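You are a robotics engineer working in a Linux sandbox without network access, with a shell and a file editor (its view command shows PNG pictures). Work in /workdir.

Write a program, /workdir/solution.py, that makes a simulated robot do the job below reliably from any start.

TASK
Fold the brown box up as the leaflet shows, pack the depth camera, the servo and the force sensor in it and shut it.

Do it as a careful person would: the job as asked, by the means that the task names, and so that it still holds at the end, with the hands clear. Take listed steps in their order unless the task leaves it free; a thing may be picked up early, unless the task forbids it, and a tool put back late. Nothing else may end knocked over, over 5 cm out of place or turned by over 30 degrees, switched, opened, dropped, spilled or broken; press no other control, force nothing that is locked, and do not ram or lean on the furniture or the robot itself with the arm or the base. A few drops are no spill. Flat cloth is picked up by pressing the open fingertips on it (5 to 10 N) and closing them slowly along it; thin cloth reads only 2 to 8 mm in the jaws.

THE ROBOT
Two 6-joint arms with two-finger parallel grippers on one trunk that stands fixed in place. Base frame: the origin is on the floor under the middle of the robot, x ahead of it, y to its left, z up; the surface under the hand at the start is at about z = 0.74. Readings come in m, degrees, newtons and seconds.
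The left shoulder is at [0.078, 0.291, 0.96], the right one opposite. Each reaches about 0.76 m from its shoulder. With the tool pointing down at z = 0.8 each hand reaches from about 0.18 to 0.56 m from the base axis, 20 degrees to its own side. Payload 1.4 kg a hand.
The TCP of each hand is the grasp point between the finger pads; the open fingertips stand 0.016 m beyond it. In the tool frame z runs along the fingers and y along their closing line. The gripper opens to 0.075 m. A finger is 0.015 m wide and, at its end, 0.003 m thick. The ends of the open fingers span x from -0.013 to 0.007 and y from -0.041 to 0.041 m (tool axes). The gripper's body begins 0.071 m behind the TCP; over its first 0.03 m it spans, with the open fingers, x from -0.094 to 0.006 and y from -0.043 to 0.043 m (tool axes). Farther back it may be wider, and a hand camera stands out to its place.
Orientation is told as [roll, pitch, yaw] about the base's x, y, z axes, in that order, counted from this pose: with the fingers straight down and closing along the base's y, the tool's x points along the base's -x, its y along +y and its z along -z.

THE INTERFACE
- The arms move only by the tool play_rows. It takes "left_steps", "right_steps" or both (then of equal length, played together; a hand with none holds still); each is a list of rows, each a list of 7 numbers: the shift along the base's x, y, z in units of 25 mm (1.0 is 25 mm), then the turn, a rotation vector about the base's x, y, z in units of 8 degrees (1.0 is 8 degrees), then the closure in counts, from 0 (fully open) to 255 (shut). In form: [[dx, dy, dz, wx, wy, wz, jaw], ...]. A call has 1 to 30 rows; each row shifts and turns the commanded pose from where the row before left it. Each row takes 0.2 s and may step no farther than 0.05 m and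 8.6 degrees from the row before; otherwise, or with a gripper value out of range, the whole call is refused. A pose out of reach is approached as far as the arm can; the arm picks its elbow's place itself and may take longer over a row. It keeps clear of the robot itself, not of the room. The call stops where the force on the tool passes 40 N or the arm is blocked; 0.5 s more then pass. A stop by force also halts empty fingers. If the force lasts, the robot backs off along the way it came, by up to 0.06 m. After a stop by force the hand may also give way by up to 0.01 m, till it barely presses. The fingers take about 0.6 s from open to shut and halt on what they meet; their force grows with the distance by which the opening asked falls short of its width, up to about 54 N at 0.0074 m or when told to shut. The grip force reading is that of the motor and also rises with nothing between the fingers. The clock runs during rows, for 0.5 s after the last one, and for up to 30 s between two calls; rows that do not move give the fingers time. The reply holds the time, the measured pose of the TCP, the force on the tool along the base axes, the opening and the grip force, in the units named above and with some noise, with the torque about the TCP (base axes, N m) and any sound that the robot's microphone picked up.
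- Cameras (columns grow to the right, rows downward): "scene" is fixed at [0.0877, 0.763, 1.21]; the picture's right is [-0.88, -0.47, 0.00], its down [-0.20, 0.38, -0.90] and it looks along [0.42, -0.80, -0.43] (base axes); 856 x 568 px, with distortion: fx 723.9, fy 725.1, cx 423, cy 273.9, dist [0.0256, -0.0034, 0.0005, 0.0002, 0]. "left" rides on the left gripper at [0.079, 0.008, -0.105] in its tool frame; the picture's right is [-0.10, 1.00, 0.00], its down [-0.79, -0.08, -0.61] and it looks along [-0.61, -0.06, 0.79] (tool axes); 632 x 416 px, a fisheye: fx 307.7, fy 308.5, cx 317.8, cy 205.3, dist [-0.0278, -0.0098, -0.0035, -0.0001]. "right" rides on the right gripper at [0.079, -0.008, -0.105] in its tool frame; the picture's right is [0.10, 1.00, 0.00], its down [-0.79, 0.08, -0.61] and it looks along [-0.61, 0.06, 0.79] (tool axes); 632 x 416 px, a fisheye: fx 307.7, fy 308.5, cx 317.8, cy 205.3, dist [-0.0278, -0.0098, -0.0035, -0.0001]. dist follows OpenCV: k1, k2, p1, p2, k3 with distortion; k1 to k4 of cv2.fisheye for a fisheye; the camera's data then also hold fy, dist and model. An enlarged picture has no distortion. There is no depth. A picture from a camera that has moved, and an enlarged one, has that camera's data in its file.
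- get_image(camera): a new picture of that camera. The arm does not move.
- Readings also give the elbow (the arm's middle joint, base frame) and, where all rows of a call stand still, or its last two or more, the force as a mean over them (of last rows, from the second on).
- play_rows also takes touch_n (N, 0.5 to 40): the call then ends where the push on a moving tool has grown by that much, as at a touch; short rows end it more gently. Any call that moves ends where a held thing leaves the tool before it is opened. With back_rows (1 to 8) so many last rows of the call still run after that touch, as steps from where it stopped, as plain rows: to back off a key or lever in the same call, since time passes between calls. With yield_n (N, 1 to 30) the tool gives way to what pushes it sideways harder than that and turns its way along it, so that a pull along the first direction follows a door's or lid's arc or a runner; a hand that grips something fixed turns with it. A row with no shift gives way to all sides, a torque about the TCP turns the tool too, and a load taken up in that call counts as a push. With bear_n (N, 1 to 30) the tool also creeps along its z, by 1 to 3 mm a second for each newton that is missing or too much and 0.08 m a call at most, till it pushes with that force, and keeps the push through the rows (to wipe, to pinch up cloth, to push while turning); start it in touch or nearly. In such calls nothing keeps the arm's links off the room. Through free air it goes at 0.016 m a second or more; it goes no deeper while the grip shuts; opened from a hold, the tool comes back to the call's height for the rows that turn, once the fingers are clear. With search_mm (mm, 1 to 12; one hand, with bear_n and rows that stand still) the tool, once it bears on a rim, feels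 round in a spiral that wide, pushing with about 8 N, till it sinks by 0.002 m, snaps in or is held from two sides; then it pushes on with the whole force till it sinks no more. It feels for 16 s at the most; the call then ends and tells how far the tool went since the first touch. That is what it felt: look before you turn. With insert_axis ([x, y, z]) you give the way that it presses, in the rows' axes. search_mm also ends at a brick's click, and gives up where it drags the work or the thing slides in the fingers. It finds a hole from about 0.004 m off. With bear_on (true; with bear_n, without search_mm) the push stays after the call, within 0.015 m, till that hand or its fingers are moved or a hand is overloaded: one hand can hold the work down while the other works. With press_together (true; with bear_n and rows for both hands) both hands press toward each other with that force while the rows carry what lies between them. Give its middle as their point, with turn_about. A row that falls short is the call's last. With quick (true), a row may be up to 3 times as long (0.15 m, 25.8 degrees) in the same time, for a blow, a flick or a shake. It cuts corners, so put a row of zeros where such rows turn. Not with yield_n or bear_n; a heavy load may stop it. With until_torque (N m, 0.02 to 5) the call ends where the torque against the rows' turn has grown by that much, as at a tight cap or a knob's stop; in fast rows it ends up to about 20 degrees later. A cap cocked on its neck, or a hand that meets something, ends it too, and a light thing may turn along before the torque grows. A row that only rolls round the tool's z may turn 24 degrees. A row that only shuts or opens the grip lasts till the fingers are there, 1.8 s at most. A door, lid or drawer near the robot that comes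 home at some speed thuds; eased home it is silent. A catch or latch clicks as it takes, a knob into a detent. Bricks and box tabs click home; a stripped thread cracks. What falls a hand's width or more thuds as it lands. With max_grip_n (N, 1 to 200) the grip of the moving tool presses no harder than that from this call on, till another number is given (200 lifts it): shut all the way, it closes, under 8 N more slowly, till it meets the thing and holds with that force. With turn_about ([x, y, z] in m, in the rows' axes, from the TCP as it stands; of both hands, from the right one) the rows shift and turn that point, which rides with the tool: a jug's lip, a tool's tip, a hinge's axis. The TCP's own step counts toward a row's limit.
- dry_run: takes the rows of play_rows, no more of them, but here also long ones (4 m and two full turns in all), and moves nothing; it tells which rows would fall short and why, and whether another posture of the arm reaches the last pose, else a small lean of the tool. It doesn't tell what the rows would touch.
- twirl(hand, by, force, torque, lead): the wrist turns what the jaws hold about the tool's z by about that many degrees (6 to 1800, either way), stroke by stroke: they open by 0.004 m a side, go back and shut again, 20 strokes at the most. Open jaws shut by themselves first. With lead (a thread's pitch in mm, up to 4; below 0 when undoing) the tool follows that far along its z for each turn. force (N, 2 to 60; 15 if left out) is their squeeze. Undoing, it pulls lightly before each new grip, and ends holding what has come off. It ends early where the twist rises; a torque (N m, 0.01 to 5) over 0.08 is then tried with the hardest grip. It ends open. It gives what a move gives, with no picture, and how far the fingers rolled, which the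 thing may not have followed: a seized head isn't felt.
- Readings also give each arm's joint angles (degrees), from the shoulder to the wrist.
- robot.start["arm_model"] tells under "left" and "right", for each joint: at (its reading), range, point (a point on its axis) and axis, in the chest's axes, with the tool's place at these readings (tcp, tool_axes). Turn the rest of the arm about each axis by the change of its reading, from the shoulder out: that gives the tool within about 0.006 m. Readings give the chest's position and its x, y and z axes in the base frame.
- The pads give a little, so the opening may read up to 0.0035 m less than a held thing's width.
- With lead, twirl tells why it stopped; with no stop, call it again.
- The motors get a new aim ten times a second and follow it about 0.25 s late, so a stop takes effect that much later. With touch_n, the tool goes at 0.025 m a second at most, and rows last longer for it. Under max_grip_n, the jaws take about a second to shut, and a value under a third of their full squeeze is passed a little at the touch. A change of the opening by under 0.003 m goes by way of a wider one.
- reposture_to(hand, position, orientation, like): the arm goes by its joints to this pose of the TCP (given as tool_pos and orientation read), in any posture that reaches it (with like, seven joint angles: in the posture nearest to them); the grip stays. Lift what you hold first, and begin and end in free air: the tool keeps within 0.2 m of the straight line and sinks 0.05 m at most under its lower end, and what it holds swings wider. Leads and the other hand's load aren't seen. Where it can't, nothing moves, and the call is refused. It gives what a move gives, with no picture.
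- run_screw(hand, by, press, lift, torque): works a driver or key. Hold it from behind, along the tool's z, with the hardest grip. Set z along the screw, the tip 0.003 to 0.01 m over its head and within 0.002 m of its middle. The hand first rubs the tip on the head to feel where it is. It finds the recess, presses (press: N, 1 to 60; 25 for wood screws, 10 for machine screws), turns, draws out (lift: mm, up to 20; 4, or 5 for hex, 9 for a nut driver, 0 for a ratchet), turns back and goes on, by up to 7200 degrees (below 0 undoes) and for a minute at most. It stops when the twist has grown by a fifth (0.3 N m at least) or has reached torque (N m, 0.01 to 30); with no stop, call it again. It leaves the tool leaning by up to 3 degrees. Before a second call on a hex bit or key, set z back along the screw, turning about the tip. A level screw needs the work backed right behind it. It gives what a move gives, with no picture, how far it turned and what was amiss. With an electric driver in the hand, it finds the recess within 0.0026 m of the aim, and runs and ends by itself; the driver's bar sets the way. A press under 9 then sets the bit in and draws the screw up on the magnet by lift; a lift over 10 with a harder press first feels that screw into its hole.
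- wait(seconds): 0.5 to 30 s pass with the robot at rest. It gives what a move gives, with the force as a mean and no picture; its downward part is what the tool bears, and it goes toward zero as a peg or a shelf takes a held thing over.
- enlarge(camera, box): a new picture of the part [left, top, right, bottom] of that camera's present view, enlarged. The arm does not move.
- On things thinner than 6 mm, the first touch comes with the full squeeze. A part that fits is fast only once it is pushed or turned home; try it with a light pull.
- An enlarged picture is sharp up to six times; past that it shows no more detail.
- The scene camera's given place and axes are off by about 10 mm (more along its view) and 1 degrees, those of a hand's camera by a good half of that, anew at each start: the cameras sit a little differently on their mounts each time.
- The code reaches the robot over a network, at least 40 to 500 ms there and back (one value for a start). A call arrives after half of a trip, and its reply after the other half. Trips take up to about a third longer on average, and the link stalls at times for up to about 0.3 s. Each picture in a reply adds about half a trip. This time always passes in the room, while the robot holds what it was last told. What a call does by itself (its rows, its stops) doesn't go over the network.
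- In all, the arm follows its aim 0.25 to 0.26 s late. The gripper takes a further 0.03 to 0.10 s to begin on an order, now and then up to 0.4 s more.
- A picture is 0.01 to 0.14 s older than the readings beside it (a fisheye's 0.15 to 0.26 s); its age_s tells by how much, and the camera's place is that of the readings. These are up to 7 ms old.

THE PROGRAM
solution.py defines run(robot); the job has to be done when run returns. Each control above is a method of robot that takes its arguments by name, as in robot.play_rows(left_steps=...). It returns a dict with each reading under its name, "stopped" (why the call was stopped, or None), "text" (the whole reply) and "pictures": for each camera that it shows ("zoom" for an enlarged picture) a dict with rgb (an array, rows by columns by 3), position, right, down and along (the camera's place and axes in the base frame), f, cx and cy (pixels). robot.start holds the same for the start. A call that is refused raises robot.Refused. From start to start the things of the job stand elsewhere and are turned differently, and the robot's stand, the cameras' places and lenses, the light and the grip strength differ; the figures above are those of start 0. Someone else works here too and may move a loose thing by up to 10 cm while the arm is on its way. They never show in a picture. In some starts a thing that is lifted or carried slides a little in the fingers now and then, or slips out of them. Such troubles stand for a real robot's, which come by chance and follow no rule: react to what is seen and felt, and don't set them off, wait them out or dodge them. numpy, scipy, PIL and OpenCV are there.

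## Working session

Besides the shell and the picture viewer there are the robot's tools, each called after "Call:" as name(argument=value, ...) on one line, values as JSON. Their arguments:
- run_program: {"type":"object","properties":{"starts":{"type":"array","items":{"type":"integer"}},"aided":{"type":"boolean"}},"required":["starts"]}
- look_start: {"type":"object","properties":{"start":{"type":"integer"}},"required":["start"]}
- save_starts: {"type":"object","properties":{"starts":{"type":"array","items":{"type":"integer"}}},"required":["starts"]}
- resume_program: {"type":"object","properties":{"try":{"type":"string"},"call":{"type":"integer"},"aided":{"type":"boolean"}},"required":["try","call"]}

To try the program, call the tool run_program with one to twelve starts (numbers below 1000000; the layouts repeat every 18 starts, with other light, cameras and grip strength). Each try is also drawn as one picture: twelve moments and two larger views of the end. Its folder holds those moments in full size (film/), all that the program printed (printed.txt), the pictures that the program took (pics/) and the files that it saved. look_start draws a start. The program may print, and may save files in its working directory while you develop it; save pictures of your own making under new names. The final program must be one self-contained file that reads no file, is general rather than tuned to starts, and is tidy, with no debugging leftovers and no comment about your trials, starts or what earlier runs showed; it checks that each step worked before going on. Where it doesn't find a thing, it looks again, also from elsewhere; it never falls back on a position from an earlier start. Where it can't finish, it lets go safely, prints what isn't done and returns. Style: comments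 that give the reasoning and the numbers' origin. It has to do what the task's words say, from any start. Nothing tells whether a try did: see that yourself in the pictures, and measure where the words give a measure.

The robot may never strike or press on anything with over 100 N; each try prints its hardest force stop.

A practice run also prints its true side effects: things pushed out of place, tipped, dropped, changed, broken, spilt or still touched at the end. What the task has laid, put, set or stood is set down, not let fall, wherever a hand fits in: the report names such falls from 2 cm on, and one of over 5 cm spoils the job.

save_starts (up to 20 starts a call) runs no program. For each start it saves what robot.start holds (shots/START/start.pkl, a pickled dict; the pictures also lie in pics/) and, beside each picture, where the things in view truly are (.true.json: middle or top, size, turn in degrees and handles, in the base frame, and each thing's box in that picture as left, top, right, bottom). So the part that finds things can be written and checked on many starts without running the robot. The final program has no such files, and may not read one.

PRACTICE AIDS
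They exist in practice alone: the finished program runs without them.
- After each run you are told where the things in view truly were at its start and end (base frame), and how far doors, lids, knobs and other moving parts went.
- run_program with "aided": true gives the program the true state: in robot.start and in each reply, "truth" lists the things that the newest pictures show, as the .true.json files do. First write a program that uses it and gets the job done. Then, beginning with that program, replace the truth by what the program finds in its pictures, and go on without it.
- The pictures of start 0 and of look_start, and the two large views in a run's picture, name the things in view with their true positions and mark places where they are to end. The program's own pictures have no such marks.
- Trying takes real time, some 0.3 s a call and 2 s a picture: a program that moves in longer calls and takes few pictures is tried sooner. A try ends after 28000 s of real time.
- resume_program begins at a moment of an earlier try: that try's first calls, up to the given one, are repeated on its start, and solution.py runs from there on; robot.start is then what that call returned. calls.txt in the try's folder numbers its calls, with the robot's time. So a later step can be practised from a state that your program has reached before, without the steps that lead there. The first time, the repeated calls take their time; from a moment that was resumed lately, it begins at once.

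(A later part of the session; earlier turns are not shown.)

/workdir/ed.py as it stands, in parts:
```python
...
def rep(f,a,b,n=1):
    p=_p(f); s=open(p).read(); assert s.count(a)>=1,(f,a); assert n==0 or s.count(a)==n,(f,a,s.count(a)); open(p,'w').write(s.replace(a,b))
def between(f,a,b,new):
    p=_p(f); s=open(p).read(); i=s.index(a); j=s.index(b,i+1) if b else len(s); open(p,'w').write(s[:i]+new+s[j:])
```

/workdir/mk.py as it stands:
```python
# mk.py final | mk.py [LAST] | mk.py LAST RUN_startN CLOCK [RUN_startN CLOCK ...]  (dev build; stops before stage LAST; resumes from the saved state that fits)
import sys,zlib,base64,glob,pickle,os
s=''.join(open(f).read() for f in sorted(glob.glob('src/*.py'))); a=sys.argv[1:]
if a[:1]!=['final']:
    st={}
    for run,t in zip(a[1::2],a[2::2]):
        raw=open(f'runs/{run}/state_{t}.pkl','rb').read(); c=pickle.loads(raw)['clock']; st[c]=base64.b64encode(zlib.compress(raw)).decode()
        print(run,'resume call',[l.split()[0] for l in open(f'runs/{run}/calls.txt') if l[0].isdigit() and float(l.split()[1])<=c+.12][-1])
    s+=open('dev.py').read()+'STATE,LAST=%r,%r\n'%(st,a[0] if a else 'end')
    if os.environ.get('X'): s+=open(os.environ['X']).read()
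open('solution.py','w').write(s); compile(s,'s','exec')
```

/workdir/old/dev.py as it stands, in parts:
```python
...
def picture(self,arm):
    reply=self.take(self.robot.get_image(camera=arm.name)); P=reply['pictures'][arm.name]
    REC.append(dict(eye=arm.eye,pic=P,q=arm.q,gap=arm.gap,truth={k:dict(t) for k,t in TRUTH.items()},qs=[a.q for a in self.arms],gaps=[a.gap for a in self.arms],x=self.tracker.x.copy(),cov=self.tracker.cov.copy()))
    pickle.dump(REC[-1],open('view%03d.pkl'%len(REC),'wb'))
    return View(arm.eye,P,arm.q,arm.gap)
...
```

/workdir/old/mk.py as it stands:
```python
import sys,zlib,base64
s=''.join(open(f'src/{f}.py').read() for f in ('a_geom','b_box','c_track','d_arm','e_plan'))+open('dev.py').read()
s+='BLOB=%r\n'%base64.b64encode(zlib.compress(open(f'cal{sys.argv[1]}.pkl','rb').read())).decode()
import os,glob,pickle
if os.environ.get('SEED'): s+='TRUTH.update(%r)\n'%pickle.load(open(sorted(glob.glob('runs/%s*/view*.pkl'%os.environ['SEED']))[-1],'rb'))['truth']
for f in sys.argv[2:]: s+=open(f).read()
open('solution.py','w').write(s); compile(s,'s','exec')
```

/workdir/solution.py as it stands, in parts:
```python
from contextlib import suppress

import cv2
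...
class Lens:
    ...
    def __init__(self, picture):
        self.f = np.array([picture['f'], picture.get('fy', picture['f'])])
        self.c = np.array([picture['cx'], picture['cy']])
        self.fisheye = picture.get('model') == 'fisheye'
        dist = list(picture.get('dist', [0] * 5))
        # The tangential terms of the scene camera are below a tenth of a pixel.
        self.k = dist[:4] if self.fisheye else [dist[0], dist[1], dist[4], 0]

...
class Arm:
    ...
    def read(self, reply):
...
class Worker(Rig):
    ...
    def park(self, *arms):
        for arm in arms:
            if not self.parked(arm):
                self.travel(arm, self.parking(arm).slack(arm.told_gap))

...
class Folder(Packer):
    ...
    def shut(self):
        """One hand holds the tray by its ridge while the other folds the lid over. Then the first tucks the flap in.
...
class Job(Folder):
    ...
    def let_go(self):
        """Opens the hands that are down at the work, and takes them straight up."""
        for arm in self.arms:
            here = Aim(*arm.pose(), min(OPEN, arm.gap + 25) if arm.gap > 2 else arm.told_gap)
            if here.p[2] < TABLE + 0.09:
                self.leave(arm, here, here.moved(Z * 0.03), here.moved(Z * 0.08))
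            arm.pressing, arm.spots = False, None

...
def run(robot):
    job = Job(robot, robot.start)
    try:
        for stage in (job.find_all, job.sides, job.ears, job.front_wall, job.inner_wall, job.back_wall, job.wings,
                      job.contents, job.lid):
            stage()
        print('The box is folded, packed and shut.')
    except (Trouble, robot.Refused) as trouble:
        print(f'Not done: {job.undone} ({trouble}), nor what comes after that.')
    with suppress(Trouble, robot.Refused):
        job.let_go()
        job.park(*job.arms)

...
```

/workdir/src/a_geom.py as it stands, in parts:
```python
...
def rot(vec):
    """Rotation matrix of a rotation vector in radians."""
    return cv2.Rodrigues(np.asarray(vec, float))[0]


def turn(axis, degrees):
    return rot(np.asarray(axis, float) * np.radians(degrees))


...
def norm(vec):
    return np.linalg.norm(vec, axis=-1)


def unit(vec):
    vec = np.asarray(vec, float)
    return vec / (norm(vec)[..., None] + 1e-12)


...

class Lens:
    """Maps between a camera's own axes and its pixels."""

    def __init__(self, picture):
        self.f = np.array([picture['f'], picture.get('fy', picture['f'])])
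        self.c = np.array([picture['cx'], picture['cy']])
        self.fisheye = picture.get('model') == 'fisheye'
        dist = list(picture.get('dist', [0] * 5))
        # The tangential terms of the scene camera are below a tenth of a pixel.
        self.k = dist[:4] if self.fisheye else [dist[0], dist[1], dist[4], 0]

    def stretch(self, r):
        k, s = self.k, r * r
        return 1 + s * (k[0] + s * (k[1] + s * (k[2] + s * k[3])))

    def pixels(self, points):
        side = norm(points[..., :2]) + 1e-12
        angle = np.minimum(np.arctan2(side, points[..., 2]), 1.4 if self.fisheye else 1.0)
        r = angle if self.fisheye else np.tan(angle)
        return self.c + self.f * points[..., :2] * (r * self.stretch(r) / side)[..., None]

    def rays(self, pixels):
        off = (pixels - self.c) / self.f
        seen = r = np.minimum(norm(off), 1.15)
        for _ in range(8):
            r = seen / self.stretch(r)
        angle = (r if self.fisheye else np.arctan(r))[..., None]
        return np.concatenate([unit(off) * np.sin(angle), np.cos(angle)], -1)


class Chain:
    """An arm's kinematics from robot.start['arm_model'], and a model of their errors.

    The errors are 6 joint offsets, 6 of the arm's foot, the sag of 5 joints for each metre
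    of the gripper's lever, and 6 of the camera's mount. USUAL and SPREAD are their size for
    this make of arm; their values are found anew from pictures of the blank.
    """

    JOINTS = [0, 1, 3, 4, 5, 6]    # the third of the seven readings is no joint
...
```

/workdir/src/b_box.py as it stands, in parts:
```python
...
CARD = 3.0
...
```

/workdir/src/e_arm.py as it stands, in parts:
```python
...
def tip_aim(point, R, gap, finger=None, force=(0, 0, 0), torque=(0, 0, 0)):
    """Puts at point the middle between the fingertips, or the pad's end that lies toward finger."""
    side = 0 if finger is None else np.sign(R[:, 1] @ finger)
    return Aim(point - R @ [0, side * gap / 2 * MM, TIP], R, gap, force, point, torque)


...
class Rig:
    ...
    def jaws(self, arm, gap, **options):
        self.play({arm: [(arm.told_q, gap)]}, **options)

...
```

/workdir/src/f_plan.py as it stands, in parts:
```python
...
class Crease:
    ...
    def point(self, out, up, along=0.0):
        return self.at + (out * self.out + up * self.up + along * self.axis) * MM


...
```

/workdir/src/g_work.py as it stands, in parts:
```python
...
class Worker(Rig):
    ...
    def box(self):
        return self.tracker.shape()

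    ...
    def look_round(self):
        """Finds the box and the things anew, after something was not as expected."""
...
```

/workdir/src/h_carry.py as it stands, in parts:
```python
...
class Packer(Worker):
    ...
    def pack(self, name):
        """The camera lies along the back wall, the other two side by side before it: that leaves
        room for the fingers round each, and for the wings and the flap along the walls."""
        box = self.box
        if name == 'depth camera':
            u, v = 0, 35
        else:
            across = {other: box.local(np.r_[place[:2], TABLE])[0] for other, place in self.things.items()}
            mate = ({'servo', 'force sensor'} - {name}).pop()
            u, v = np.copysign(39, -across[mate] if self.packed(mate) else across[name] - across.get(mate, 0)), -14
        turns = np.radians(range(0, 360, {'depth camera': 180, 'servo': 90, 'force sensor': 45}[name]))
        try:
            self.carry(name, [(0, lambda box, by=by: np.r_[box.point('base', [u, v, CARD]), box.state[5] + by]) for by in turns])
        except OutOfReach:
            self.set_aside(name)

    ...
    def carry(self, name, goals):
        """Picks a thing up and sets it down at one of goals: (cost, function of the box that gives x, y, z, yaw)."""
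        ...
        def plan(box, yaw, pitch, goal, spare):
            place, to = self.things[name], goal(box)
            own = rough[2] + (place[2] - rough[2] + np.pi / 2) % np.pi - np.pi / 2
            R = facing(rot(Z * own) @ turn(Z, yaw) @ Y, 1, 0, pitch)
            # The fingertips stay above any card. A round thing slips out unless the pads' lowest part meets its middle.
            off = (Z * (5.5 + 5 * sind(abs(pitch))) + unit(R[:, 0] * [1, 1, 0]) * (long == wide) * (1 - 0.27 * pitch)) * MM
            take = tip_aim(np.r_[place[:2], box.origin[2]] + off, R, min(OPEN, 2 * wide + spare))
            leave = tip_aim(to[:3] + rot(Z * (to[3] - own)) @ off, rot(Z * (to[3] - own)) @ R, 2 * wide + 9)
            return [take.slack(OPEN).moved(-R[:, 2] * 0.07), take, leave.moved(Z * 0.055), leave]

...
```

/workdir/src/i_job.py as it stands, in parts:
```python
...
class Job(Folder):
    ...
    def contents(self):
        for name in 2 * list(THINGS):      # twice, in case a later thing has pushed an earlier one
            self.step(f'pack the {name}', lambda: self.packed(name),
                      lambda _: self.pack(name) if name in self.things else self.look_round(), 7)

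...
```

```bash
cd /workdir && cat dev.py | sed -n 60,91p; python3 - <<'E'
from ed import *
rep('h_carry',"""            leave = tip_aim(to[:3] + rot(Z * (to[3] - own)) @ off, rot(Z * (to[3] - own)) @ R, 2 * wide + 9)
""","""            # A thing with flat sides that is taken askew turns square to the jaws.
            carried = rot(Z * (to[3] - own)) @ turn(Z, (45 - (yaw + 45) % 90) * (long > wide))
            leave = tip_aim(to[:3] + carried @ off, carried @ R, 2 * wide + 9)
""")
rep('h_carry',"""        turns = np.radians(range(0, 360, {'depth camera': 180, 'servo': 90, 'force sensor': 45}[name]))
        try:
            self.carry(name, [(0, lambda box, by=by: np.r_[box.point('base', [u, v, CARD]), box.state[5] + by]) for by in turns])
""","""        turns = [(0, by) for by in range(0, 360, 45)] if name == 'force sensor' else [
            (0.6 * abs(off), by + off) for by in range(0, 360, 90 if name == 'servo' else 180) for off in (0, 10, -10)]
        try:
            self.carry(name, [(cost, lambda box, by=by: np.r_[box.point('base', [u, v, CARD]), box.state[5] + np.radians(by)])
                              for cost, by in turns])
""")
rep('h_carry',"u, v = 0, 35","u, v = 0, 34")
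rep('i_job',"self.look_round(), 7)","self.look_round(), 10)")
between('a_geom','''class Lens:''','''class Chain:''','''class Lens:
    """Maps between a hand camera's own axes and its pixels, by OpenCV's model of a fisheye."""

    def __init__(self, picture):
        self.f = np.array([picture['f'], picture['fy']])
        self.c = np.array([picture['cx'], picture['cy']])
        self.k = list(picture['dist'])

    def stretch(self, angle):
        k, s = self.k, angle * angle
        return 1 + s * (k[0] + s * (k[1] + s * (k[2] + s * k[3])))

    def pixels(self, points):
        side = norm(points[..., :2]) + 1e-12
        angle = np.minimum(np.arctan2(side, points[..., 2]), 1.4)      # farther out the polynomial turns back
        return self.c + self.f * points[..., :2] * (angle * self.stretch(angle) / side)[..., None]

    def rays(self, pixels):
        off = (pixels - self.c) / self.f
        seen = angle = np.minimum(norm(off), 1.15)[..., None]
        for _ in range(8):
            angle = seen / self.stretch(angle)
        return np.concatenate([unit(off) * np.sin(angle), np.cos(angle)], -1)


''') if 0 else None
E
cat ed.py; grep -n "View(" src/*.py dev.py rv.py
```

```text
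for _n in 'survey lay drag rock set_aside pack bite push_ear square_side raise_front crease_top roll_over latch raise_back shut tuck_flap press_again recover'.split():
    @wrap(Job,_n)
    def _(old,self,*a,**k):
        log(old.__name__.upper(),*a); save(self)
        try: return old(self,*a,**k)
        except Exception as e: log('TROUBLE',old.__name__,repr(e),[f.name for f in traceback.extract_tb(e.__traceback__) if f.name not in('_','<lambda>')][1:]); raise
KEEP='finished rocked casts leaflet edge things place on_lid folding clicks'.split()
def save(job):
    T=job.tracker; pickle.dump(dict(stage=DEV['stage'],start=DEV['start'],x=T.x,cov=T.cov,fixed=T.fixed,tipped=T.tipped,unhidden={e:np.packbits(m>0,axis=1) for e,m in T.unhidden.items()},job={k:getattr(job,k) for k in KEEP if hasattr(job,k)},truth=TRUTH,arms=[(a.told_gap,a.pressing,a.spots) for a in job.arms],clock=DEV['clock']),open('state_%d.pkl'%DEV['clock'],'wb'))
def experiment(job): pass
def run(robot):
    FIRST='find_all'
    if STATE:
        D=pickle.loads(zlib.decompress(base64.b64decode(STATE[min(STATE,key=lambda c,t=robot.wait(seconds=.5)['clock']:abs(c+1-t))]))); FIRST=D['stage']; job=Job(robot,D['start']); T=job.tracker
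        T.x,T.cov,T.unhidden=D['x'],D['cov'],{e:np.float32(m if m.shape[1]>200 else np.unpackbits(m,axis=1)) for e,m in D['unhidden'].items()}; job.__dict__.update(D['job']); T.fixed=D.get('fixed',LATCHED if job.clicks else {}); TRUTH.update(D['truth']); T.tipped=D.get('tipped',0)
        job.wait(.5)
        for a,d in zip(job.arms,D['arms']): a.told_gap,a.pressing,a.spots=(*d,None)[:3]; a.resync()
        start=D['start']
    else:
        job=Job(robot,robot.start); start=dict(robot.start,pictures={k:{a:b for a,b in P.items() if a!='rgb'} for k,P in robot.start['pictures'].items()})
    DEV['job']=job; names='find_all sides ears front_wall inner_wall back_wall wings contents lid end'.split()
    try:
        DEV.update(stage=FIRST,start=start)
        if experiment(job): return
        for n in names[names.index(FIRST):]:
            T=job.tracker; log('STAGE',n,float(DEV['clock']))
            DEV.update(stage=n,start=start); save(job)
            if n==LAST: break
            getattr(job,n)()
            if n=='find_all': log('edge',job.edge[0]*100,job.edge[1]*1e3)
        if LAST=='end': job.let_go(); job.park(*job.arms); log('DONE')
    except Exception as e: log('EXC',getattr(job,'undone',''),repr(e),['%s:%d'%(f.name,f.lineno) for f in traceback.extract_tb(e.__traceback__) if f.name not in('_','<lambda>')][-4:])
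def _p(f):
    f=f if '.' in f else f+'.py'
    return '/workdir/'+(f if f.startswith(('dev','fake','off')) else 'src/'+f)
def rep(f,a,b,n=1):
    p=_p(f); s=open(p).read(); assert s.count(a)>=1,(f,a); assert n==0 or s.count(a)==n,(f,a,s.count(a)); open(p,'w').write(s.replace(a,b))
def between(f,a,b,new):
    p=_p(f); s=open(p).read(); i=s.index(a); j=s.index(b,i+1) if b else len(s); open(p,'w').write(s[:i]+new+s[j:])
src/g_work.py:45:        return View(arm.eye, self.picture(arm), arm.q, self.casts[arm.eye], alone * clear)
src/g_work.py:64:        return [View(*shot, self.casts[shot[0]]) for shot in shots]
src/g_work.py:88:        views += [View(*shot, self.casts[shot[0]]) for shot in self.tour(low, middle)]
rv.py:7:    return T,[View(*a) for a in D.get('more',[])+[D['args']]],D['truth']
```

```bash
cd /workdir && python3 - <<'E'
from ed import *
rep('a_geom',"# The tangential terms of the scene camera are below a tenth of a pixel.","# An ordinary lens has tangential terms too, but they are below a tenth of a pixel.")
rep('a_geom','''from contextlib import suppress
''','''"""Folds a mailer box from its flat blank, packs three things in it and shuts it.

The order is the leaflet's: sides, ears, front wall, inner wall (its tabs click home), back
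wall, the lid's wings and flap; then the things go in, and the lid is tucked shut.

The arms read their pose some millimetres and degrees wrong. So after each action a model of
the blank is fitted to its outline in the hand cameras' pictures. That one fit gives the box's
place, the angle of every crease and the arms' errors, and it tells whether the action worked.

Places in the room are in m. Measures on the blank and openings of the jaws are in mm, angles
in degrees (joints and yaws in radians) and forces in N.
"""
from contextlib import suppress
''')
between('i_job','''    except (Trouble, robot.Refused) as trouble:
        print(f'Not done''',None,'''    except Exception as trouble:           # whatever went wrong, the hands must still let go
        print(f'Not done: {job.undone} ({trouble}), nor what comes after that.')
    with suppress(Trouble, robot.Refused):
        job.let_go()
        job.park(*job.arms)
''')
s=open('mk.py').read()
s=s.replace("open('solution.py'","""else:
    s=''.join(l for l in s.splitlines(True) if l.strip().split(' = ')[0] not in ('view.last','self.score','self.rated'))
open('solution.py'""")
open('mk.py','w').write(s)
E
python3 mk.py final && python3 -m pyflakes solution.py; grep -n "view.last\|self.score\|self.rated" solution.py; wc solution.py; python3 mk.py && time python3 fake.py 11 8 | tail -30
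```

```text
  2301  15553 120365 solution.py
11 clock 1316 cpu 51 LIMIT 0 TRUNK 0 aside 1
8 clock 1342 cpu 49 LIMIT 0 TRUNK 0 aside 2
python3.13: No module named pyflakes

real	1m44.129s
user	1m35.494s
sys	0m0.333s
```

Call:
run_program(starts=[127,128,129,131,132,134,136,137,138,140,141,143], aided=true)

```text
start 127: the program ran to its end; ended at 2317 s after 1331 calls; force stops 2, the hardest at 40 N; side effects: none; picture: runs/074_start127/film.png
truly, at the start (base frame, m): brown box middle [0.336, -0.061, 0.741], turned -153.0 degrees; depth camera middle [0.356, -0.464, 0.75], turned -171.0 degrees; brown box inside top [0.337, -0.062, 0.743], turned -153.0 degrees; servo middle [0.499, 0.259, 0.75], turned -87.0 degrees; force sensor middle [0.574, 0.187, 0.749], turned 70.0 degrees; brown box right back ear middle [0.277, -0.194, 0.741], turned to 0.0 degrees (shut 90.0, open 0.0); brown box right side middle [0.235, -0.113, 0.741], turned to 0.0 degrees (shut 90.0, open 0.0); brown box right lid wing middle [0.327, -0.269, 0.741], turned to 0.0 degrees (shut 90.0, open 0.0); brown box back wall middle [0.378, -0.142, 0.741], turned to -0.0 degrees (shut 90.0, open 0.0); brown box lid middle [0.418, -0.219, 0.741], turned to -0.0 degrees (shut 90.0, open 0.0); brown box right front ear middle [0.191, -0.029, 0.741], turned to -0.0 degrees (shut 90.0, open 0.0); brown box front wall middle [0.294, 0.021, 0.741], turned to -0.0 degrees (shut 90.0, open 0.0); brown box lid flap middle [0.456, -0.292, 0.741], turned to 0.0 degrees (shut 90.0, open 0.0); brown box left back ear middle [0.479, -0.089, 0.741], turned to 0.0 degrees (shut 90.0, open 0.0); brown box wall top middle [0.282, 0.044, 0.741], turned to -0.0 degrees (shut 90.0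, open 0.0); brown box left lid wing middle [0.512, -0.174, 0.741], turned to 0.0 degrees (shut 90.0, open 0.0)
truly, at the end (base frame, m): brown box wall top middle [0.429, 0.142, 0.787], turned to 82.6 degrees (shut 90.0, open 0.0); brown box front wall middle [0.429, 0.145, 0.764], turned to 89.4 degrees (shut 90.0, open 0.0); brown box inner wall middle [0.429, 0.138, 0.765], turned to 96.4 degrees (shut 90.0, open 0.0); brown box lid flap middle [0.429, 0.134, 0.768], turned to 86.4 degrees (shut 90.0, open 0.0); brown box right side middle [0.339, 0.074, 0.764], turned to 90.2 degrees (shut 90.0, open 0.0); brown box right lid wing middle [0.343, 0.069, 0.769], turned to 87.8 degrees (shut 90.0, open 0.0); brown box lid middle [0.431, 0.069, 0.786], turned to 93.1 degrees (shut 90.0, open 0.0)
truly, parts that move: brown box right back ear turns from 90 (shut) to 0 (open) degrees: 0 at the start, -14.7 to 149.1 on the way, 89.4 at the end; brown box right side turns from 90 (shut) to 0 (open) degrees: 0 at the start, 0 to 141.5 on the way, 90.2 at the end; brown box right lid wing turns from 90 (shut) to 0 (open) degrees: 0 at the start, 0 to 152.7 on the way, 87.8 at the end; brown box back wall turns from 90 (shut) to 0 (open) degrees: -0 at the start, -0.7 to 90.6 on the way, 87.2 at the end; brown box lid turns from 90 (shut) to 0 (open) degrees: -0 at the start, -0.4 to 93.1 on the way, 93.1 at the end; brown box right front ear turns from 90 (shut) to 0 (open) degrees: -0 at the start, -14.7 to 150.4 on the way, 89.6 at the end; brown box front wall turns from 90 (shut) to 0 (open) degrees: -0 at the start, -0.3 to 90.5 on the way, 89.4 at the end; brown box lid flap turns from 90 (shut) to 0 (open) degrees: 0 at the start, 0 to 111.2 on the way, 86.4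 at the end

start 128: the program ran to its end; ended at 2185 s after 1276 calls; force stops 2, the hardest at 47 N; side effects: none; picture: runs/074_start128/film.png
truly, at the start (base frame, m): brown box middle [0.456, 0.055, 0.741], turned -166.0 degrees; depth camera middle [0.454, -0.442, 0.75], turned 69.0 degrees; brown box inside top [0.456, 0.054, 0.743], turned -166.0 degrees; servo middle [0.433, 0.246, 0.75], turned -137.0 degrees; force sensor middle [0.553, 0.274, 0.749], turned -71.0 degrees; brown box right front ear middle [0.323, 0.12, 0.741], turned to -0.0 degrees (shut 90.0, open 0.0); brown box inner wall middle [0.422, 0.194, 0.741], turned to 0.0 degrees (shut 90.0, open 0.0); brown box wall top middle [0.428, 0.17, 0.741], turned to -0.0 degrees (shut 90.0, open 0.0); brown box front wall middle [0.434, 0.144, 0.741], turned to -0.0 degrees (shut 90.0, open 0.0); brown box right side middle [0.345, 0.028, 0.741], turned to 0.0 degrees (shut 90.0, open 0.0); brown box right back ear middle [0.367, -0.06, 0.741], turned to 0.0 degrees (shut 90.0, open 0.0); brown box left front ear middle [0.544, 0.174, 0.741], turned to -0.0 degrees (shut 90.0, open 0.0); brown box right lid wing middle [0.398, -0.145, 0.741], turned to 0.0 degrees (shut 90.0, open 0.0); brown box left side middle [0.567, 0.083, 0.741], turned to 0.0 degrees (shut 90.0, open 0.0); brown box back wall middle [0.478, -0.034, 0.741], turned to -0.0 degrees (shut 90.0, open 0.0); brown box lid middle [0.498, -0.118, 0.741], turned to -0.0 degrees (shut 90.0, open 0.0)
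truly, at the end (base frame, m): brown box middle [0.413, 0.079, 0.741], turned -178.0 degrees; brown box inside top [0.414, 0.077, 0.743], turned -178.0 degrees; brown box wall top middle [0.412, 0.145, 0.787], turned to 83.3 degrees (shut 90.0, open 0.0); brown box front wall middle [0.412, 0.148, 0.764], turned to 89.4 degrees (shut 90.0, open 0.0); brown box inner wall middle [0.412, 0.141, 0.765], turned to 95.8 degrees (shut 90.0, open 0.0); brown box lid flap middle [0.412, 0.137, 0.767], turned to 86.1 degrees (shut 90.0, open 0.0); brown box right side middle [0.323, 0.076, 0.764], turned to 91.3 degrees (shut 90.0, open 0.0); brown box right lid wing middle [0.326, 0.072, 0.769], turned to 89.6 degrees (shut 90.0, open 0.0); brown box lid middle [0.414, 0.072, 0.786], turned to 93.4 degrees (shut 90.0, open 0.0)
truly, parts that move: brown box right front ear turns from 90 (shut) to 0 (open) degrees: -0 at the start, -12.5 to 151.1 on the way, 89.6 at the end; brown box inner wall turns from 90 (shut) to 0 (open) degrees: 0 at the start, -0.3 to 110.8 on the way, 95.8 at the end; brown box wall top turns from 90 (shut) to 0 (open) degrees: -0 at the start, -0.4 to 97.1 on the way, 83.3 at the end; brown box front wall turns from 90 (shut) to 0 (open) degrees: -0 at the start, -0.3 to 90.6 on the way, 89.4 at the end; brown box right side turns from 90 (shut) to 0 (open) degrees: 0 at the start, 0 to 140.4 on the way, 91.3 at the end; brown box right back ear turns from 90 (shut) to 0 (open) degrees: 0 at the start, -12.5 to 151.2 on the way, 89.4 at the end; brown box left front ear turns from 90 (shut) to 0 (open) degrees: -0 at the start, -11.7 to 154.5 on the way, 89.6 at the end; brown box right lid wing turns from 90 (shut) to 0 (open) degrees: 0 at the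 start, 0 to 151.8 on the way, 89.6 at the end

start 129: the program ran to its end; ended at 2250 s after 1332 calls; force stops 2, the hardest at 40 N; side effects: none; picture: runs/074_start129/film.png
truly, at the start (base frame, m): brown box middle [0.336, 0.061, 0.741], turned -155.0 degrees; depth camera middle [0.436, -0.336, 0.75], turned 10.0 degrees; brown box inside top [0.337, 0.059, 0.743], turned -155.0 degrees; servo middle [0.368, 0.387, 0.75], turned -136.0 degrees; force sensor middle [0.251, 0.277, 0.749], turned -132.0 degrees; brown box right back ear middle [0.27, -0.07, 0.741], turned to 0.0 degrees (shut 90.0, open 0.0); brown box right side middle [0.232, 0.013, 0.741], turned to 0.0 degrees (shut 90.0, open 0.0); brown box back wall middle [0.374, -0.023, 0.741], turned to -0.0 degrees (shut 90.0, open 0.0); brown box right lid wing middle [0.317, -0.147, 0.741], turned to 0.0 degrees (shut 90.0, open 0.0); brown box left front ear middle [0.4, 0.194, 0.741], turned to -0.0 degrees (shut 90.0, open 0.0); brown box inner wall middle [0.276, 0.191, 0.741], turned to 0.0 degrees (shut 90.0, open 0.0); brown box lid middle [0.41, -0.101, 0.741], turned to -0.0 degrees (shut 90.0, open 0.0); brown box right front ear middle [0.193, 0.099, 0.741], turned to -0.0 degrees (shut 90.0, open 0.0); brown box wall top middle [0.287, 0.168, 0.741], turned to -0.0 degrees (shut 90.0, open 0.0); brown box front wall middle [0.297, 0.144, 0.741], turned to -0.0 degrees (shut 90.0, open 0.0); brown box left back ear middle [0.477, 0.026, 0.741], turned to 0.0 degrees (shut 90.0, open 0.0)
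truly, at the end (base frame, m): brown box middle [0.416, 0.064, 0.785], turned -169.0 degrees; depth camera middle [0.436, -0.336, 0.75], turned 10.0 degrees; brown box inside top [0.416, 0.062, 0.785], turned -169.0 degrees; servo middle [0.368, 0.387, 0.75], turned -136.0 degrees; force sensor middle [0.251, 0.277, 0.749], turned -132.0 degrees; brown box wall top middle [0.411, 0.086, 0.862], turned to 81.1 degrees (shut 90.0, open 0.0); brown box front wall middle [0.408, 0.103, 0.846], turned to 89.4 degrees (shut 90.0, open 0.0); brown box inner wall middle [0.409, 0.097, 0.842], turned to 97.9 degrees (shut 90.0, open 0.0); brown box lid flap middle [0.463, -0.166, 0.758], turned to 65.0 degrees (shut 90.0, open 0.0); brown box left side middle [0.509, 0.068, 0.802], turned to 88.7 degrees (shut 90.0, open 0.0); brown box right lid wing middle [0.363, -0.116, 0.758], turned to 88.5 degrees (shut 90.0, open 0.0); brown box right side middle [0.329, 0.032, 0.802], turned to 89.7 degrees (shut 90.0, open 0.0); brown box lid middle [0.448, -0.096, 0.742], turned to -0.1 degrees (shut 90.0, open 0.0); brown box right back ear middle [0.364, -0.015, 0.76], turned to 85.3 degrees (shut 90.0, open 0.0); brown box left back ear middle [0.495, 0.011, 0.76], turned to 85.9 degrees (shut 90.0, open 0.0); brown box back wall middle [0.431, -0.011, 0.742], turned to 38.8 degrees (shut 90.0, open 0.0)
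truly, parts that move: brown box right back ear turns from 90 (shut) to 0 (open) degrees: 0 at the start, -15.9 to 147.4 on the way, 85.3 at the end; brown box right side turns from 90 (shut) to 0 (open) degrees: 0 at the start, 0 to 141.8 on the way, 89.7 at the end; brown box back wall turns from 90 (shut) to 0 (open) degrees: -0 at the start, -0.6 to 90.1 on the way, 38.8 at the end; brown box right lid wing turns from 90 (shut) to 0 (open) degrees: 0 at the start, 0 to 148.8 on the way, 88.5 at the end; brown box left front ear turns from 90 (shut) to 0 (open) degrees: -0 at the start, -16.5 to 154.1 on the way, 89.6 at the end; brown box inner wall turns from 90 (shut) to 0 (open) degrees: 0 at the start, 0 to 109.8 on the way, 97.9 at the end; brown box lid turns from 90 (shut) to 0 (open) degrees: -0 at the start, -0.4 to 11.5 on the way, -0.1 at the end; brown box right front ear turns from 90 (shut) to 0 (open) degrees: -0 at the start, -15.9 to 150.9 on the way, 89.6 at the end
lay the box straight: the left hand does not come to bear on the box; looking again
fold a wing in: no posture reaches the work; looking again
fold a wing in: no posture reaches the work; looking again
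fold a wing in: no posture reaches the work; looking again
fold a wing in: no posture reaches the work; looking again
fold a wing in: no posture reaches the work; looking again
fold a wing in: no posture reaches the work; looking again
fold a wing in: no posture reaches the work; looking again
fold a wing in: no posture reaches the work; looking again
fold a wing in: no posture reaches the work; looking again
fold a wing in: no posture reaches the work; looking again
fold a wing in: no posture reaches the work; looking again
fold a wing in: no posture reaches the work; looking again
fold a wing in: no posture reaches the work; looking again
fold a wing in: no posture reaches the work; looking again

start 131: the program ran to its end; ended at 2035 s after 1207 calls; force stops 1, the hardest at 42 N; side effects: none; picture: runs/074_start131/film.png
truly, at the start (base frame, m): brown box middle [0.481, -0.017, 0.741], turned -177.0 degrees; depth camera middle [0.466, -0.436, 0.75], turned 124.0 degrees; brown box inside top [0.481, -0.019, 0.743], turned -177.0 degrees; servo middle [0.339, 0.165, 0.75], turned 53.0 degrees; force sensor middle [0.44, 0.283, 0.749], turned 101.0 degrees; brown box right front ear middle [0.362, 0.072, 0.741], turned to -0.0 degrees (shut 90.0, open 0.0); brown box right side middle [0.367, -0.023, 0.741], turned to 0.0 degrees (shut 90.0, open 0.0); brown box inner wall middle [0.474, 0.126, 0.741], turned to 0.0 degrees (shut 90.0, open 0.0); brown box wall top middle [0.475, 0.1, 0.741], turned to -0.0 degrees (shut 90.0, open 0.0); brown box front wall middle [0.476, 0.074, 0.741], turned to -0.0 degrees (shut 90.0, open 0.0); brown box right back ear middle [0.371, -0.114, 0.741], turned to 0.0 degrees (shut 90.0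, open 0.0); brown box right lid wing middle [0.385, -0.203, 0.741], turned to 0.0 degrees (shut 90.0, open 0.0); brown box back wall middle [0.485, -0.109, 0.741], turned to -0.0 degrees (shut 90.0, open 0.0); brown box lid middle [0.489, -0.195, 0.741], turned to -0.0 degrees (shut 90.0, open 0.0); brown box left front ear middle [0.59, 0.082, 0.741], turned to -0.0 degrees (shut 90.0, open 0.0); brown box lid flap middle [0.493, -0.277, 0.741], turned to 0.0 degrees (shut 90.0, open 0.0)
truly, at the end (base frame, m): brown box middle [0.416, 0.068, 0.741], turned -179.0 degrees; brown box wall top middle [0.416, 0.134, 0.787], turned to 81.2 degrees (shut 90.0, open 0.0); brown box front wall middle [0.416, 0.137, 0.764], turned to 89.4 degrees (shut 90.0, open 0.0); brown box inner wall middle [0.416, 0.13, 0.765], turned to 97.9 degrees (shut 90.0, open 0.0); brown box lid flap middle [0.416, 0.126, 0.767], turned to 86.2 degrees (shut 90.0, open 0.0); brown box right side middle [0.325, 0.067, 0.764], turned to 89.9 degrees (shut 90.0, open 0.0); brown box right lid wing middle [0.329, 0.062, 0.769], turned to 87.7 degrees (shut 90.0, open 0.0); brown box lid middle [0.416, 0.061, 0.786], turned to 93.2 degrees (shut 90.0, open 0.0)
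truly, parts that move: brown box right front ear turns from 90 (shut) to 0 (open) degrees: -0 at the start, -11.8 to 153.9 on the way, 89.6 at the end; brown box right side turns from 90 (shut) to 0 (open) degrees: 0 at the start, 0 to 140.1 on the way, 89.9 at the end; brown box inner wall turns from 90 (shut) to 0 (open) degrees: 0 at the start, 0 to 110 on the way, 97.9 at the end; brown box wall top turns from 90 (shut) to 0 (open) degrees: -0 at the start, -0.2 to 96.9 on the way, 81.2 at the end; brown box front wall turns from 90 (shut) to 0 (open) degrees: -0 at the start, -0.3 to 90.5 on the way, 89.4 at the end; brown box right back ear turns from 90 (shut) to 0 (open) degrees: 0 at the start, -11.8 to 153 on the way, 89.4 at the end; brown box right lid wing turns from 90 (shut) to 0 (open) degrees: 0 at the start, 0 to 149.1 on the way, 87.7 at the end; brown box back wall turns from 90 (shut) to 0 (open) degrees: -0 at the start, -0.7 to 90.6 on the way, 87.2 at the end

start 132: the program ran to its end; ended at 2360 s after 1188 calls; force stops 2, the hardest at 40 N; side effects: none; picture: runs/074_start132/film.png
truly, at the start (base frame, m): brown box middle [0.382, -0.057, 0.741], turned -156.0 degrees; depth camera middle [0.273, -0.378, 0.75], turned -25.0 degrees; brown box inside top [0.382, -0.059, 0.743], turned -156.0 degrees; servo middle [0.338, 0.31, 0.75], turned -15.0 degrees; force sensor middle [0.208, 0.145, 0.749], turned -21.0 degrees; brown box right back ear middle [0.316, -0.188, 0.741], turned to 0.0 degrees (shut 90.0, open 0.0); brown box back wall middle [0.42, -0.141, 0.741], turned to -0.0 degrees (shut 90.0, open 0.0); brown box right lid wing middle [0.362, -0.265, 0.741], turned to 0.0 degrees (shut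 90.0, open 0.0); brown box lid middle [0.455, -0.22, 0.741], turned to -0.0 degrees (shut 90.0, open 0.0); brown box inner wall middle [0.323, 0.073, 0.741], turned to 0.0 degrees (shut 90.0, open 0.0); brown box wall top middle [0.333, 0.05, 0.741], turned to -0.0 degrees (shut 90.0, open 0.0); brown box right side middle [0.278, -0.105, 0.741], turned to 0.0 degrees (shut 90.0, open 0.0); brown box left front ear middle [0.447, 0.075, 0.741], turned to -0.0 degrees (shut 90.0, open 0.0); brown box front wall middle [0.344, 0.026, 0.741], turned to -0.0 degrees (shut 90.0, open 0.0); brown box lid flap middle [0.489, -0.295, 0.741], turned to 0.0 degrees (shut 90.0, open 0.0); brown box left lid wing middle [0.551, -0.18, 0.741], turned to 0.0 degrees (shut 90.0, open 0.0)
truly, at the end (base frame, m): brown box middle [0.414, 0.072, 0.741], turned -179.0 degrees; brown box inside top [0.414, 0.071, 0.743], turned -179.0 degrees; brown box wall top middle [0.413, 0.138, 0.787], turned to 84.9 degrees (shut 90.0, open 0.0); brown box front wall middle [0.413, 0.142, 0.764], turned to 89.5 degrees (shut 90.0, open 0.0); brown box inner wall middle [0.413, 0.135, 0.765], turned to 95.6 degrees (shut 90.0, open 0.0); brown box lid flap middle [0.413, 0.13, 0.762], turned to 82.6 degrees (shut 90.0, open 0.0); brown box right side middle [0.323, 0.071, 0.764], turned to 90.6 degrees (shut 90.0, open 0.0); brown box lid middle [0.414, 0.065, 0.783], turned to 95.3 degrees (shut 90.0, open 0.0)
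truly, parts that move: brown box right back ear turns from 90 (shut) to 0 (open) degrees: 0 at the start, -11.4 to 146.7 on the way, 89.4 at the end; brown box back wall turns from 90 (shut) to 0 (open) degrees: -0 at the start, -0.6 to 90.6 on the way, 87.4 at the end; brown box right lid wing turns from 90 (shut) to 0 (open) degrees: 0 at the start, 0 to 150.4 on the way, 88.5 at the end; brown box lid turns from 90 (shut) to 0 (open) degrees: -0 at the start, -0.4 to 95.3 on the way, 95.3 at the end; brown box inner wall turns from 90 (shut) to 0 (open) degrees: 0 at the start, 0 to 109 on the way, 95.6 at the end; brown box wall top turns from 90 (shut) to 0 (open) degrees: -0 at the start, -0.1 to 97.3 on the way, 84.9 at the end; brown box right side turns from 90 (shut) to 0 (open) degrees: 0 at the start, 0 to 139.9 on the way, 90.6 at the end; brown box left front ear turns from 90 (shut) to 0 (open) degrees: -0 at the start, -10.8 to 153.7 on the way, 89.6 at the end

start 134: the program ran to its end; ended at 2222 s after 1274 calls; force stops 1, the hardest at 40 N; side effects: none; picture: runs/074_start134/film.png
truly, at the start (base frame, m): brown box middle [0.519, 0.061, 0.741], turned -154.0 degrees; depth camera middle [0.641, -0.317, 0.75], turned 135.0 degrees; brown box inside top [0.52, 0.059, 0.743], turned -154.0 degrees; servo middle [0.43, 0.274, 0.75], turned -47.0 degrees; force sensor middle [0.315, 0.235, 0.749], turned 98.0 degrees; brown box right back ear middle [0.457, -0.071, 0.741], turned to 0.0 degrees (shut 90.0, open 0.0); brown box right side middle [0.416, 0.01, 0.741], turned to 0.0 degrees (shut 90.0, open 0.0); brown box right lid wing middle [0.505, -0.148, 0.741], turned to 0.0 degrees (shut 90.0, open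 0.0); brown box right front ear middle [0.375, 0.095, 0.741], turned to -0.0 degrees (shut 90.0, open 0.0); brown box inner wall middle [0.456, 0.189, 0.741], turned to 0.0 degrees (shut 90.0, open 0.0); brown box wall top middle [0.467, 0.166, 0.741], turned to -0.0 degrees (shut 90.0, open 0.0); brown box front wall middle [0.479, 0.143, 0.741], turned to -0.0 degrees (shut 90.0, open 0.0); brown box back wall middle [0.559, -0.022, 0.741], turned to -0.0 degrees (shut 90.0, open 0.0); brown box lid middle [0.597, -0.099, 0.741], turned to -0.0 degrees (shut 90.0, open 0.0); brown box lid flap middle [0.634, -0.173, 0.741], turned to 0.0 degrees (shut 90.0, open 0.0); brown box left front ear middle [0.58, 0.196, 0.741], turned to -0.0 degrees (shut 90.0, open 0.0)
truly, at the end (base frame, m): brown box inside top [0.41, 0.079, 0.743], turned -178.0 degrees; brown box wall top middle [0.408, 0.147, 0.787], turned to 80.9 degrees (shut 90.0, open 0.0); brown box front wall middle [0.408, 0.15, 0.764], turned to 89.4 degrees (shut 90.0, open 0.0); brown box inner wall middle [0.408, 0.143, 0.765], turned to 98.1 degrees (shut 90.0, open 0.0); brown box lid flap middle [0.408, 0.138, 0.768], turned to 86.7 degrees (shut 90.0, open 0.0); brown box right side middle [0.319, 0.078, 0.764], turned to 90.4 degrees (shut 90.0, open 0.0); brown box right lid wing middle [0.323, 0.074, 0.77], turned to 87.9 degrees (shut 90.0, open 0.0); brown box lid middle [0.41, 0.074, 0.787], turned to 92.8 degrees (shut 90.0, open 0.0)
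truly, parts that move: brown box right back ear turns from 90 (shut) to 0 (open) degrees: 0 at the start, -7.1 to 149.7 on the way, 89.4 at the end; brown box right side turns from 90 (shut) to 0 (open) degrees: 0 at the start, 0 to 138.5 on the way, 90.4 at the end; brown box right lid wing turns from 90 (shut) to 0 (open) degrees: 0 at the start, 0 to 149.5 on the way, 87.9 at the end; brown box right front ear turns from 90 (shut) to 0 (open) degrees: -0 at the start, -7.1 to 149.7 on the way, 89.6 at the end; brown box inner wall turns from 90 (shut) to 0 (open) degrees: 0 at the start, 0 to 111.1 on the way, 98.1 at the end; brown box wall top turns from 90 (shut) to 0 (open) degrees: -0 at the start, -0.2 to 96.9 on the way, 80.9 at the end; brown box front wall turns from 90 (shut) to 0 (open) degrees: -0 at the start, -0.3 to 91 on the way, 89.4 at the end; brown box back wall turns from 90 (shut) to 0 (open) degrees: -0 at the start, -0.7 to 90.6 on the way, 87.1 at the end

start 136: the program ran to its end; ended at 2138 s after 1151 calls; force stops 3, the hardest at 46 N; side effects: none; picture: runs/074_start136/film.png
truly, at the start (base frame, m): brown box middle [0.493, 0.011, 0.741], turned 176.0 degrees; depth camera middle [0.416, -0.322, 0.75], turned 99.0 degrees; brown box inside top [0.493, 0.009, 0.743], turned 176.0 degrees; servo middle [0.582, 0.249, 0.75], turned 117.0 degrees; force sensor middle [0.451, 0.274, 0.749], turned -155.0 degrees; brown box right back ear middle [0.373, -0.072, 0.741], turned to 0.0 degrees (shut 90.0, open 0.0); brown box right lid wing middle [0.376, -0.163, 0.741], turned to 0.0 degrees (shut 90.0, open 0.0); brown box right side middle [0.379, 0.019, 0.741], turned to 0.0 degrees (shut 90.0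, open 0.0); brown box back wall middle [0.486, -0.081, 0.741], turned to -0.0 degrees (shut 90.0, open 0.0); brown box right front ear middle [0.386, 0.113, 0.741], turned to -0.0 degrees (shut 90.0, open 0.0); brown box lid middle [0.48, -0.167, 0.741], turned to -0.0 degrees (shut 90.0, open 0.0); brown box lid flap middle [0.474, -0.249, 0.741], turned to 0.0 degrees (shut 90.0, open 0.0); brown box front wall middle [0.499, 0.102, 0.741], turned to -0.0 degrees (shut 90.0, open 0.0); brown box wall top middle [0.501, 0.128, 0.741], turned to -0.0 degrees (shut 90.0, open 0.0); brown box left lid wing middle [0.584, -0.177, 0.741], turned to 0.0 degrees (shut 90.0, open 0.0); brown box inner wall middle [0.503, 0.153, 0.741], turned to 0.0 degrees (shut 90.0, open 0.0)
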